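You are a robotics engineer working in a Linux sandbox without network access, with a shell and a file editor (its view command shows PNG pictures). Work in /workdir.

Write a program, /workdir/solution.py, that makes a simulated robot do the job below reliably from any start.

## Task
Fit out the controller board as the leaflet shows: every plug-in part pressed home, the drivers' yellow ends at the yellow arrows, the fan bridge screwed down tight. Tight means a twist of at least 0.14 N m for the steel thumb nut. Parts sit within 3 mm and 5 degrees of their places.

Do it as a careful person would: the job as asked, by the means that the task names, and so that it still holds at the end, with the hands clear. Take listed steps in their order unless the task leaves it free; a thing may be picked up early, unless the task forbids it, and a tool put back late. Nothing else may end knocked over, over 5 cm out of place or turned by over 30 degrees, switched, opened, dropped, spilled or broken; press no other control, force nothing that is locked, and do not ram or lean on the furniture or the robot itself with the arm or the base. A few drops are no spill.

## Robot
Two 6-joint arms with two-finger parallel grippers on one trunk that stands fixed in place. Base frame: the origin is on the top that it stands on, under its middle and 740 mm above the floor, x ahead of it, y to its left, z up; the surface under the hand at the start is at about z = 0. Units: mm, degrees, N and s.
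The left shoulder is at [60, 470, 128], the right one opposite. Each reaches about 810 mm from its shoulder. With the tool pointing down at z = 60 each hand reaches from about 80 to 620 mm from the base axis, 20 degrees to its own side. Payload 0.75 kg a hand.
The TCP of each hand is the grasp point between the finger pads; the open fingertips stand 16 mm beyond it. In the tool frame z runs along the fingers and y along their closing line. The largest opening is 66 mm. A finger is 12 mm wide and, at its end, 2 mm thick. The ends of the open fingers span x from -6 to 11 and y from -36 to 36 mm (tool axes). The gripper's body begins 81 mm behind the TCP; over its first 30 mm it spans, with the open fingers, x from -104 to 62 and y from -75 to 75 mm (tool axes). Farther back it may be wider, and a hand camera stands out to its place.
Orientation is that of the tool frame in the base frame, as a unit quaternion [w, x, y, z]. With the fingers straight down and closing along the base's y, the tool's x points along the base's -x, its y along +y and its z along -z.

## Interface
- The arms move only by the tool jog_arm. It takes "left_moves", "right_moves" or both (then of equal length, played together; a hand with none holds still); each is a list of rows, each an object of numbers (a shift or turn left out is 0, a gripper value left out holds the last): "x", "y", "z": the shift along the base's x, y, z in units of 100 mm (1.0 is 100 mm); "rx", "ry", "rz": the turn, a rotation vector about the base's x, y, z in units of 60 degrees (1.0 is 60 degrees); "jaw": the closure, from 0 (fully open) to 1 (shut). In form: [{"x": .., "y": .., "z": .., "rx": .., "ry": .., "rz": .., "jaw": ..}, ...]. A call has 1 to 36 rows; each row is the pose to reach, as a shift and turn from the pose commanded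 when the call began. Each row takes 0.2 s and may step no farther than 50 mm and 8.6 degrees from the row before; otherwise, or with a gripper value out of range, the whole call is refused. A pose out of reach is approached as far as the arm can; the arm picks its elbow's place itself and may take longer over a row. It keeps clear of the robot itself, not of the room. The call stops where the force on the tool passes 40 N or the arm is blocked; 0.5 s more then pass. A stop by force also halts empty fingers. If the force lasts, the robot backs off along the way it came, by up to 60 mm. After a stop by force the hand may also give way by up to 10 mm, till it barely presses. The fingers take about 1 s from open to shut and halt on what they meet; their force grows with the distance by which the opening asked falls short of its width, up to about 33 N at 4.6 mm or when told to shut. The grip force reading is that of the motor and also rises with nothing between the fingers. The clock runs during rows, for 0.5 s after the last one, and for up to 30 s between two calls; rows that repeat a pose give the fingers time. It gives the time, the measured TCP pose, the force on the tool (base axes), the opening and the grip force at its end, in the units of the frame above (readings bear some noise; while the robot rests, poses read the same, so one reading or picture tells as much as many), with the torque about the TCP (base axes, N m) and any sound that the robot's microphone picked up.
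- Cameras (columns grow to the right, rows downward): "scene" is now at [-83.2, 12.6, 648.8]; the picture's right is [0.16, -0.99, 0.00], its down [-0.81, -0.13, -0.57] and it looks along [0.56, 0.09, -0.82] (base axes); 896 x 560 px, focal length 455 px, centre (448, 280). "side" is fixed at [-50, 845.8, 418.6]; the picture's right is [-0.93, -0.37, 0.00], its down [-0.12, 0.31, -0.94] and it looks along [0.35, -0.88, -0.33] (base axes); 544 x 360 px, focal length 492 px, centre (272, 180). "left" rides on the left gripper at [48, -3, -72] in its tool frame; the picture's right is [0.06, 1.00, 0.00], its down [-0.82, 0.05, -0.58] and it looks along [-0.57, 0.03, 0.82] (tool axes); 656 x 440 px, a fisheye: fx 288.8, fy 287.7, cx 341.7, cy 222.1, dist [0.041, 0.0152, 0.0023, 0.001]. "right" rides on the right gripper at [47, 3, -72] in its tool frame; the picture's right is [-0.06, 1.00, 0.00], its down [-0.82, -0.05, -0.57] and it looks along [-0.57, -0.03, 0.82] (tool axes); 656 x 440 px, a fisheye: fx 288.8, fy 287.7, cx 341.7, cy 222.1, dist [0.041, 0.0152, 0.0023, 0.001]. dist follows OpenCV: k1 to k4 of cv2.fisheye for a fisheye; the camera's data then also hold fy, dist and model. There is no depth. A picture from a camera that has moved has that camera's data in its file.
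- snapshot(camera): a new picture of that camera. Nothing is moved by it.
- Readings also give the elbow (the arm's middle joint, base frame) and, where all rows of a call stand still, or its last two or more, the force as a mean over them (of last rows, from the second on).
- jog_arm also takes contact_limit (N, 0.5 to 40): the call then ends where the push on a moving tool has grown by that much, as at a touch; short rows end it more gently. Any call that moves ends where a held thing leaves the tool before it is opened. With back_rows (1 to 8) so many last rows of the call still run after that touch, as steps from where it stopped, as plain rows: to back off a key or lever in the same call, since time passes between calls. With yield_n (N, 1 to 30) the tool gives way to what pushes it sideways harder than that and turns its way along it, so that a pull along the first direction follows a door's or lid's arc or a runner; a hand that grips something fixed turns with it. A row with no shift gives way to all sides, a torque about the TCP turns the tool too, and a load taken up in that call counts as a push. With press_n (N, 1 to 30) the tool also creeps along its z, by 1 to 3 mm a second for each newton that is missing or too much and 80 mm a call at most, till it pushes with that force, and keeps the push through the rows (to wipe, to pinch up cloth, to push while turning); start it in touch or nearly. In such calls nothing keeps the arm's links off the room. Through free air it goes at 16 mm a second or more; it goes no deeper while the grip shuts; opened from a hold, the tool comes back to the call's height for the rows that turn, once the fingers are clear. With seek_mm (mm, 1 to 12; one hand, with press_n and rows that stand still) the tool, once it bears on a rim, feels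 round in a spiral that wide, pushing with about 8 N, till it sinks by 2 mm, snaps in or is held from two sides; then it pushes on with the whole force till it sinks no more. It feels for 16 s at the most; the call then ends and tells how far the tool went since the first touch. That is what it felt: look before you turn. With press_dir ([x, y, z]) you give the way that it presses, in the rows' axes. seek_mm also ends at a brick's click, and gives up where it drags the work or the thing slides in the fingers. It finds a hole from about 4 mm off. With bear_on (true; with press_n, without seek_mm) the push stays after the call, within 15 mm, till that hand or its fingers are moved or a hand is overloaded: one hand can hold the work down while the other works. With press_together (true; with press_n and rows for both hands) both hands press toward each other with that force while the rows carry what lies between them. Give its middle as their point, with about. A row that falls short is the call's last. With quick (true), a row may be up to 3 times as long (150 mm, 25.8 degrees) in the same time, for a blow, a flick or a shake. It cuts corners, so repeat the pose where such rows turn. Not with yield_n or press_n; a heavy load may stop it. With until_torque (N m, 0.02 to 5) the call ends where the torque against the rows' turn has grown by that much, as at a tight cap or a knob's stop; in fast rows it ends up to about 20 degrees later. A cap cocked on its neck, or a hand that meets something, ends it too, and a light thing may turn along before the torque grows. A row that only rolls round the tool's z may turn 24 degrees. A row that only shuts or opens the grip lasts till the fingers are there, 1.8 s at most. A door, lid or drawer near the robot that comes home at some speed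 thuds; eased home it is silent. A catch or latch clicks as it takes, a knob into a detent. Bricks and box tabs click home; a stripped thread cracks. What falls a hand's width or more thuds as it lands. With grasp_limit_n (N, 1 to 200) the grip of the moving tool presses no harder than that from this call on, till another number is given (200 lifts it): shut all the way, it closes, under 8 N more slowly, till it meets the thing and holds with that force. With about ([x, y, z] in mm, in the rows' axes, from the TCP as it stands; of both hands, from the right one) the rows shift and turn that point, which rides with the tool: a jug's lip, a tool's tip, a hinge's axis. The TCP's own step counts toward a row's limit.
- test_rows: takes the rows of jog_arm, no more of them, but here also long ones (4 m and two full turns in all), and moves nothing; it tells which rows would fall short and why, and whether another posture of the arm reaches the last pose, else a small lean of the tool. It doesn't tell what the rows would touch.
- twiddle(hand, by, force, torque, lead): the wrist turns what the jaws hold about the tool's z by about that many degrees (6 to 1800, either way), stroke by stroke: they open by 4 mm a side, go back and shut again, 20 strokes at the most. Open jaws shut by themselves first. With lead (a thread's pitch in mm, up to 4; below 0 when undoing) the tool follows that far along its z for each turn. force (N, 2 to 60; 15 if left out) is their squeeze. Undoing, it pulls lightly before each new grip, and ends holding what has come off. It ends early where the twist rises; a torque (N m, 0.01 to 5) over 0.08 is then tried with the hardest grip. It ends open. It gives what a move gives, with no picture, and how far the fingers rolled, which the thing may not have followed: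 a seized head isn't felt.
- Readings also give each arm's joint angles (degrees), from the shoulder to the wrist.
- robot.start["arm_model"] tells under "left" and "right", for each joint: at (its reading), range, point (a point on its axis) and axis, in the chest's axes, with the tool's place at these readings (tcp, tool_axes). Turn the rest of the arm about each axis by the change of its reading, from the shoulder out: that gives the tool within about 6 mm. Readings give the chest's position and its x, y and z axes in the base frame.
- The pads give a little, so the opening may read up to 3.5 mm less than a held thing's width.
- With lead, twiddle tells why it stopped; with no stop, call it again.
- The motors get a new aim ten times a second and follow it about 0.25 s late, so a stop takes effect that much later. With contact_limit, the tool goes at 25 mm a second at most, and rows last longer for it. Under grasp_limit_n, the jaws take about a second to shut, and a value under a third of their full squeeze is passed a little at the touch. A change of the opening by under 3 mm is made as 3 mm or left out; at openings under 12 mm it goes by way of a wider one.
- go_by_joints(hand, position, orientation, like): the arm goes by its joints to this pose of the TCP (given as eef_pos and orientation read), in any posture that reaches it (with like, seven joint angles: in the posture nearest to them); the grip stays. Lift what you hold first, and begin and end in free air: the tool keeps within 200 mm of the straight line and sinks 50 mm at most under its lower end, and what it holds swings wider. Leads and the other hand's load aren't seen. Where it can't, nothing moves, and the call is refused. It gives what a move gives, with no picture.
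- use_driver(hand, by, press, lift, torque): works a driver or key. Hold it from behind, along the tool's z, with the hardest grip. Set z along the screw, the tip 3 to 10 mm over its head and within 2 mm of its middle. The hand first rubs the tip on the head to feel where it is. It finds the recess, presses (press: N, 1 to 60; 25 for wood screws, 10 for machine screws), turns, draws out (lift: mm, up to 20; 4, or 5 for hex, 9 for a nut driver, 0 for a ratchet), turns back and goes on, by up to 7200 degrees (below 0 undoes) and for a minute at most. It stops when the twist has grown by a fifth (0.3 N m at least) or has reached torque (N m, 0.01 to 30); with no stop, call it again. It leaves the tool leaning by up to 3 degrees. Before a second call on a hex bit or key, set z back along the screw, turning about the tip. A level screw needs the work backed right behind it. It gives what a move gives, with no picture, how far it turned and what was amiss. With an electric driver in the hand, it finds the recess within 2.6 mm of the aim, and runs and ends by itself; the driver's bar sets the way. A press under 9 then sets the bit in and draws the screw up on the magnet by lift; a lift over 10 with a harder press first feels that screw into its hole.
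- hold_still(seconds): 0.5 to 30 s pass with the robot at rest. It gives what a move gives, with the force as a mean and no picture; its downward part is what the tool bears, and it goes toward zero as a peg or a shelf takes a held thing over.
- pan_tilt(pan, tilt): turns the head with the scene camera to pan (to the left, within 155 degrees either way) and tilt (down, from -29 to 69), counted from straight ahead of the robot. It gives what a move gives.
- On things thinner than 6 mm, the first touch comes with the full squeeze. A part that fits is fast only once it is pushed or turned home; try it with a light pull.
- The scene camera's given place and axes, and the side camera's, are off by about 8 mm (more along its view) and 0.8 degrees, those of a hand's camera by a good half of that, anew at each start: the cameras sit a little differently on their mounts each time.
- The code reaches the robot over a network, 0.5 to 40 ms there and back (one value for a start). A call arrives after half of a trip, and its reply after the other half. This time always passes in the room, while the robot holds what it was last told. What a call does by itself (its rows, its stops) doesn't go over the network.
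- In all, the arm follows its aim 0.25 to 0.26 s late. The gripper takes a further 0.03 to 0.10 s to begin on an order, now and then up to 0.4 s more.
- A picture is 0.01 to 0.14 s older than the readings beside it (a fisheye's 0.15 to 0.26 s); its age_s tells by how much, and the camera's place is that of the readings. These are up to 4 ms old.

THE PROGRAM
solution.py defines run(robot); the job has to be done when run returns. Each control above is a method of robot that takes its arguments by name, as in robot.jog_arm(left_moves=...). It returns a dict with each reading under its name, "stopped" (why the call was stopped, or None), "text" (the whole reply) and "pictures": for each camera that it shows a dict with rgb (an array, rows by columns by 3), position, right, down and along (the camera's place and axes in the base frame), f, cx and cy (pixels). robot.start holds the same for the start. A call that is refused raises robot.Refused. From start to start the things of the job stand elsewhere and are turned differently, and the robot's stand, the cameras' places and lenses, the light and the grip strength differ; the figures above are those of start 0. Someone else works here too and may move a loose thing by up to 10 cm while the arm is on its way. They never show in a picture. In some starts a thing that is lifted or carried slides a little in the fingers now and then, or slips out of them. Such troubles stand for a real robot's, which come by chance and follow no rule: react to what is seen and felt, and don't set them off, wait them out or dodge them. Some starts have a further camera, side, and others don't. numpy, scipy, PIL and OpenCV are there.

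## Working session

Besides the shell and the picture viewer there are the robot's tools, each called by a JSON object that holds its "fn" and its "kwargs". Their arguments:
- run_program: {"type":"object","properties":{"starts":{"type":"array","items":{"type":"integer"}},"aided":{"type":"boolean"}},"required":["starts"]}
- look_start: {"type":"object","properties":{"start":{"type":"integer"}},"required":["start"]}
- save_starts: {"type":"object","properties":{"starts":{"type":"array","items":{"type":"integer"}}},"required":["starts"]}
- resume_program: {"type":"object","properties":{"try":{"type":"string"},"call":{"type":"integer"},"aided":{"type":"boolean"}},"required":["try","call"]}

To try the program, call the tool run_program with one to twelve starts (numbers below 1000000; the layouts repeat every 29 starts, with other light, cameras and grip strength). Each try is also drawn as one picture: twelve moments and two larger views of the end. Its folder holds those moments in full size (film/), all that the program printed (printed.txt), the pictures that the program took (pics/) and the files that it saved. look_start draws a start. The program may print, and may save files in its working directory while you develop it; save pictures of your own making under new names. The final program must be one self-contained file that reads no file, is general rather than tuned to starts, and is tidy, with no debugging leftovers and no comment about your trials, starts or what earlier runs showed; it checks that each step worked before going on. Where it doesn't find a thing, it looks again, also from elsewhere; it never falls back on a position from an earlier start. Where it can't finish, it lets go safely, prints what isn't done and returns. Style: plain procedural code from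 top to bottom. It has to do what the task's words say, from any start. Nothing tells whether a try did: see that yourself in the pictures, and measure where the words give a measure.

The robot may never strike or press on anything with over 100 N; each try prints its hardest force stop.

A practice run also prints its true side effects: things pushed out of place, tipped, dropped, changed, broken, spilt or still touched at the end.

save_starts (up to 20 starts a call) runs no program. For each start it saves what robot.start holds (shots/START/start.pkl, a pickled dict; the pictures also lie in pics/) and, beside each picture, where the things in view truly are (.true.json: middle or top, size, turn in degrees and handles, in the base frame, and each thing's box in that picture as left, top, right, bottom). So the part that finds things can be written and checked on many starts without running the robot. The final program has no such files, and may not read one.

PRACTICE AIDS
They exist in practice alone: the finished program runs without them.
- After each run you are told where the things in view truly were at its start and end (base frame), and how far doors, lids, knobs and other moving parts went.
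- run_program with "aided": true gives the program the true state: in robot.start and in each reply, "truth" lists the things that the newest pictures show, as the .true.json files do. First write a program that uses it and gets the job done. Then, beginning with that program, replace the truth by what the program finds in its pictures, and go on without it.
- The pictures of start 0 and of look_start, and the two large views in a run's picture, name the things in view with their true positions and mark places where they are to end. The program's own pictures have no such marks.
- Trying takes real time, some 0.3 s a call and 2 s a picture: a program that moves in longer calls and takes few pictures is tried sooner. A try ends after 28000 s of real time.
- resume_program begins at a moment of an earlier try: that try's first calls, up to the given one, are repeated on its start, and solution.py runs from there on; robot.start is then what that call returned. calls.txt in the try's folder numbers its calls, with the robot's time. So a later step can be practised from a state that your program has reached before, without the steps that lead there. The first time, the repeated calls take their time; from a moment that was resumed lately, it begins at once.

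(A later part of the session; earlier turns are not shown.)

View /tmp/final_check.png

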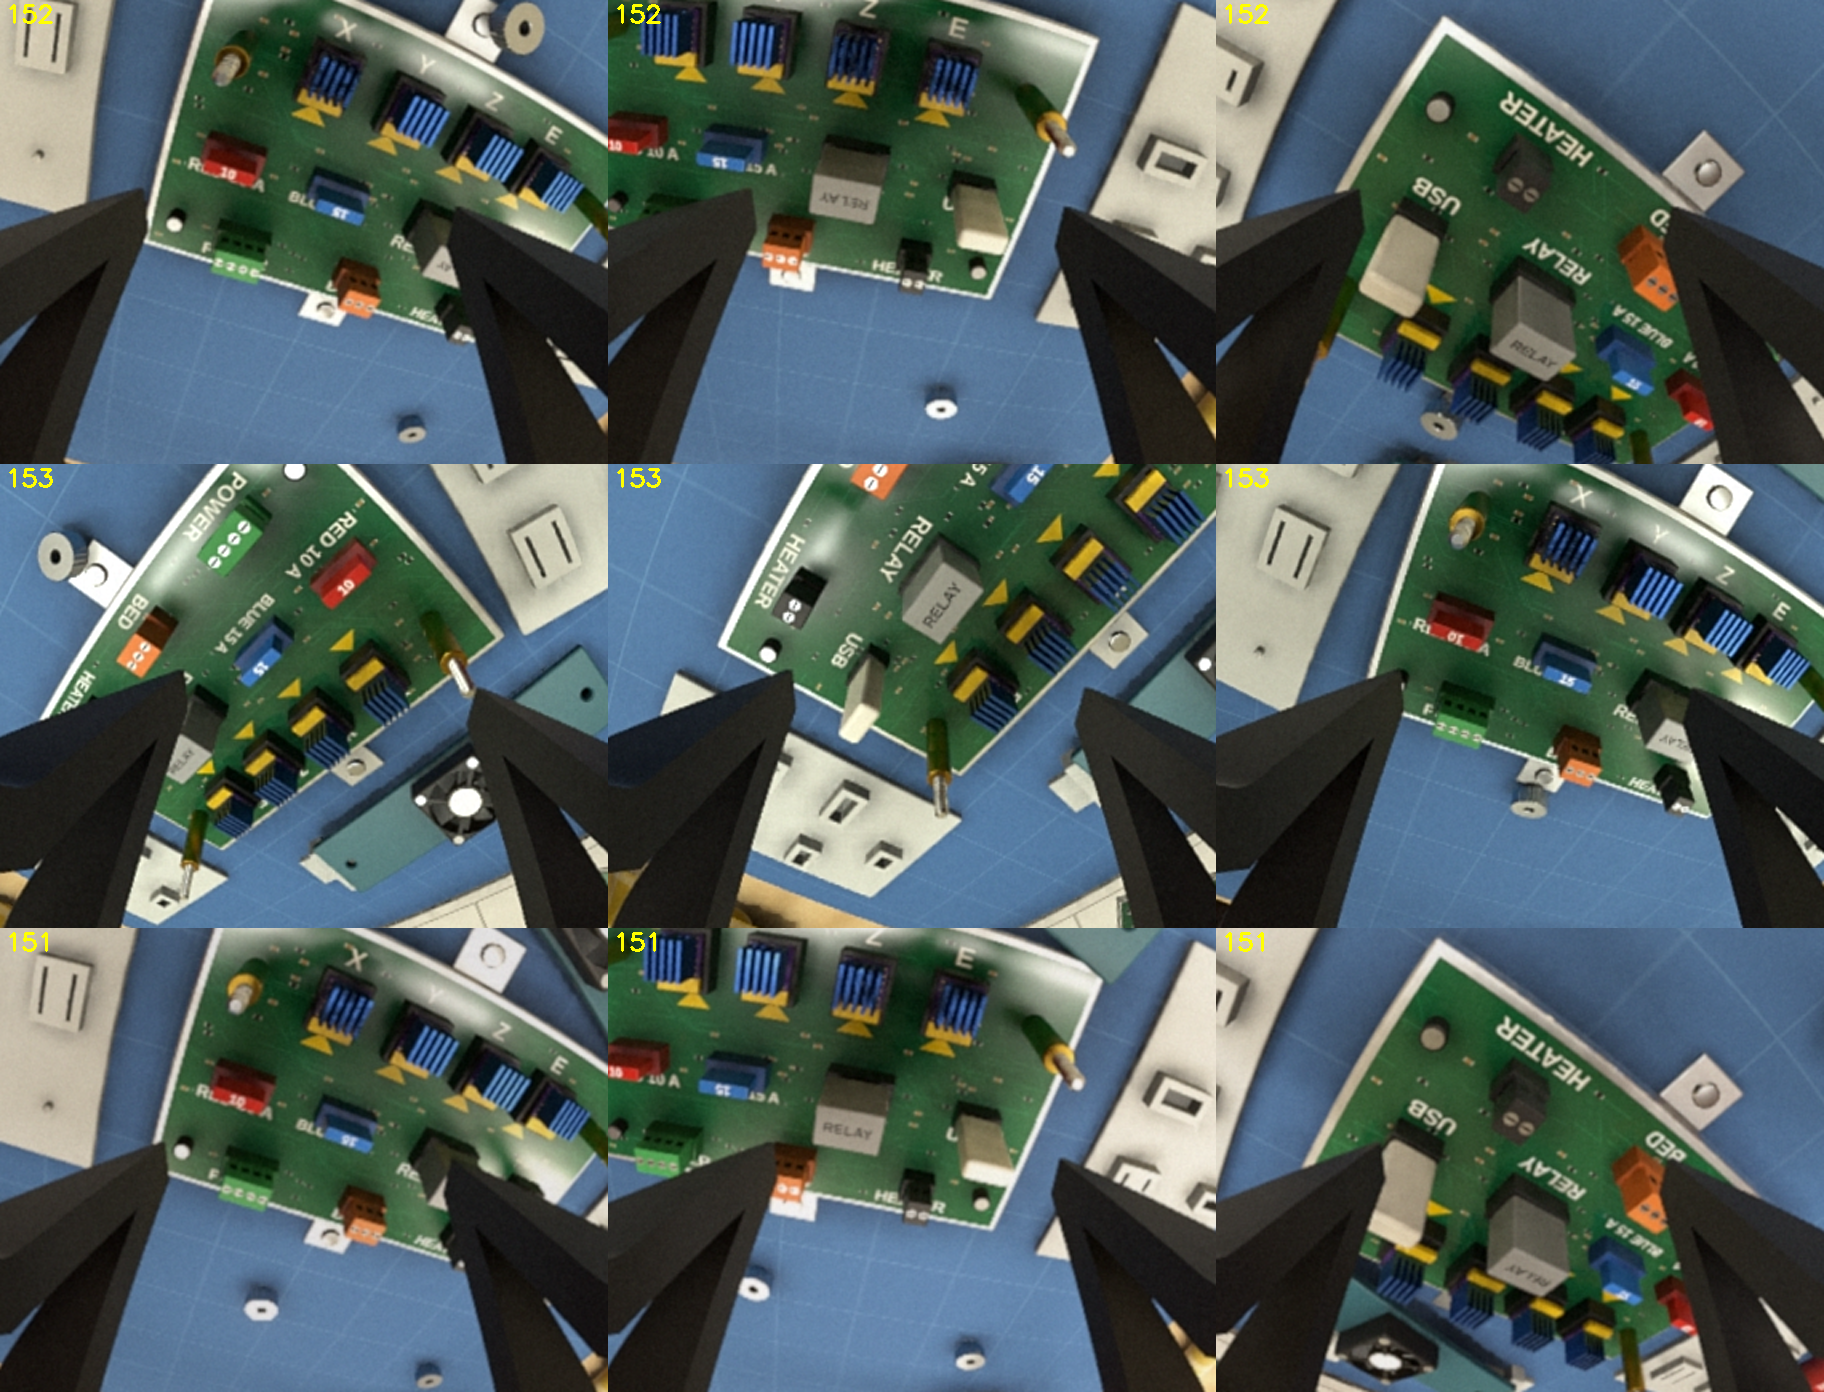

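```bash
cd /workdir && cmp solution.py runs/056_start153/solution.py && echo "identical to the tried file"; grep -nE "^import|^from" solution.py; grep -nE "[^_.a-z]open\(|pickle|truth|# dev|imread|np\.load|TODO|start [0-9]" solution.py
```

```text
identical to the tried file
1:import functools
2:import itertools
3:from types import SimpleNamespace as Record
5:import cv2
6:import numpy as np
7:from scipy.ndimage import gaussian_filter
8:from scipy.spatial.transform import Rotation
```

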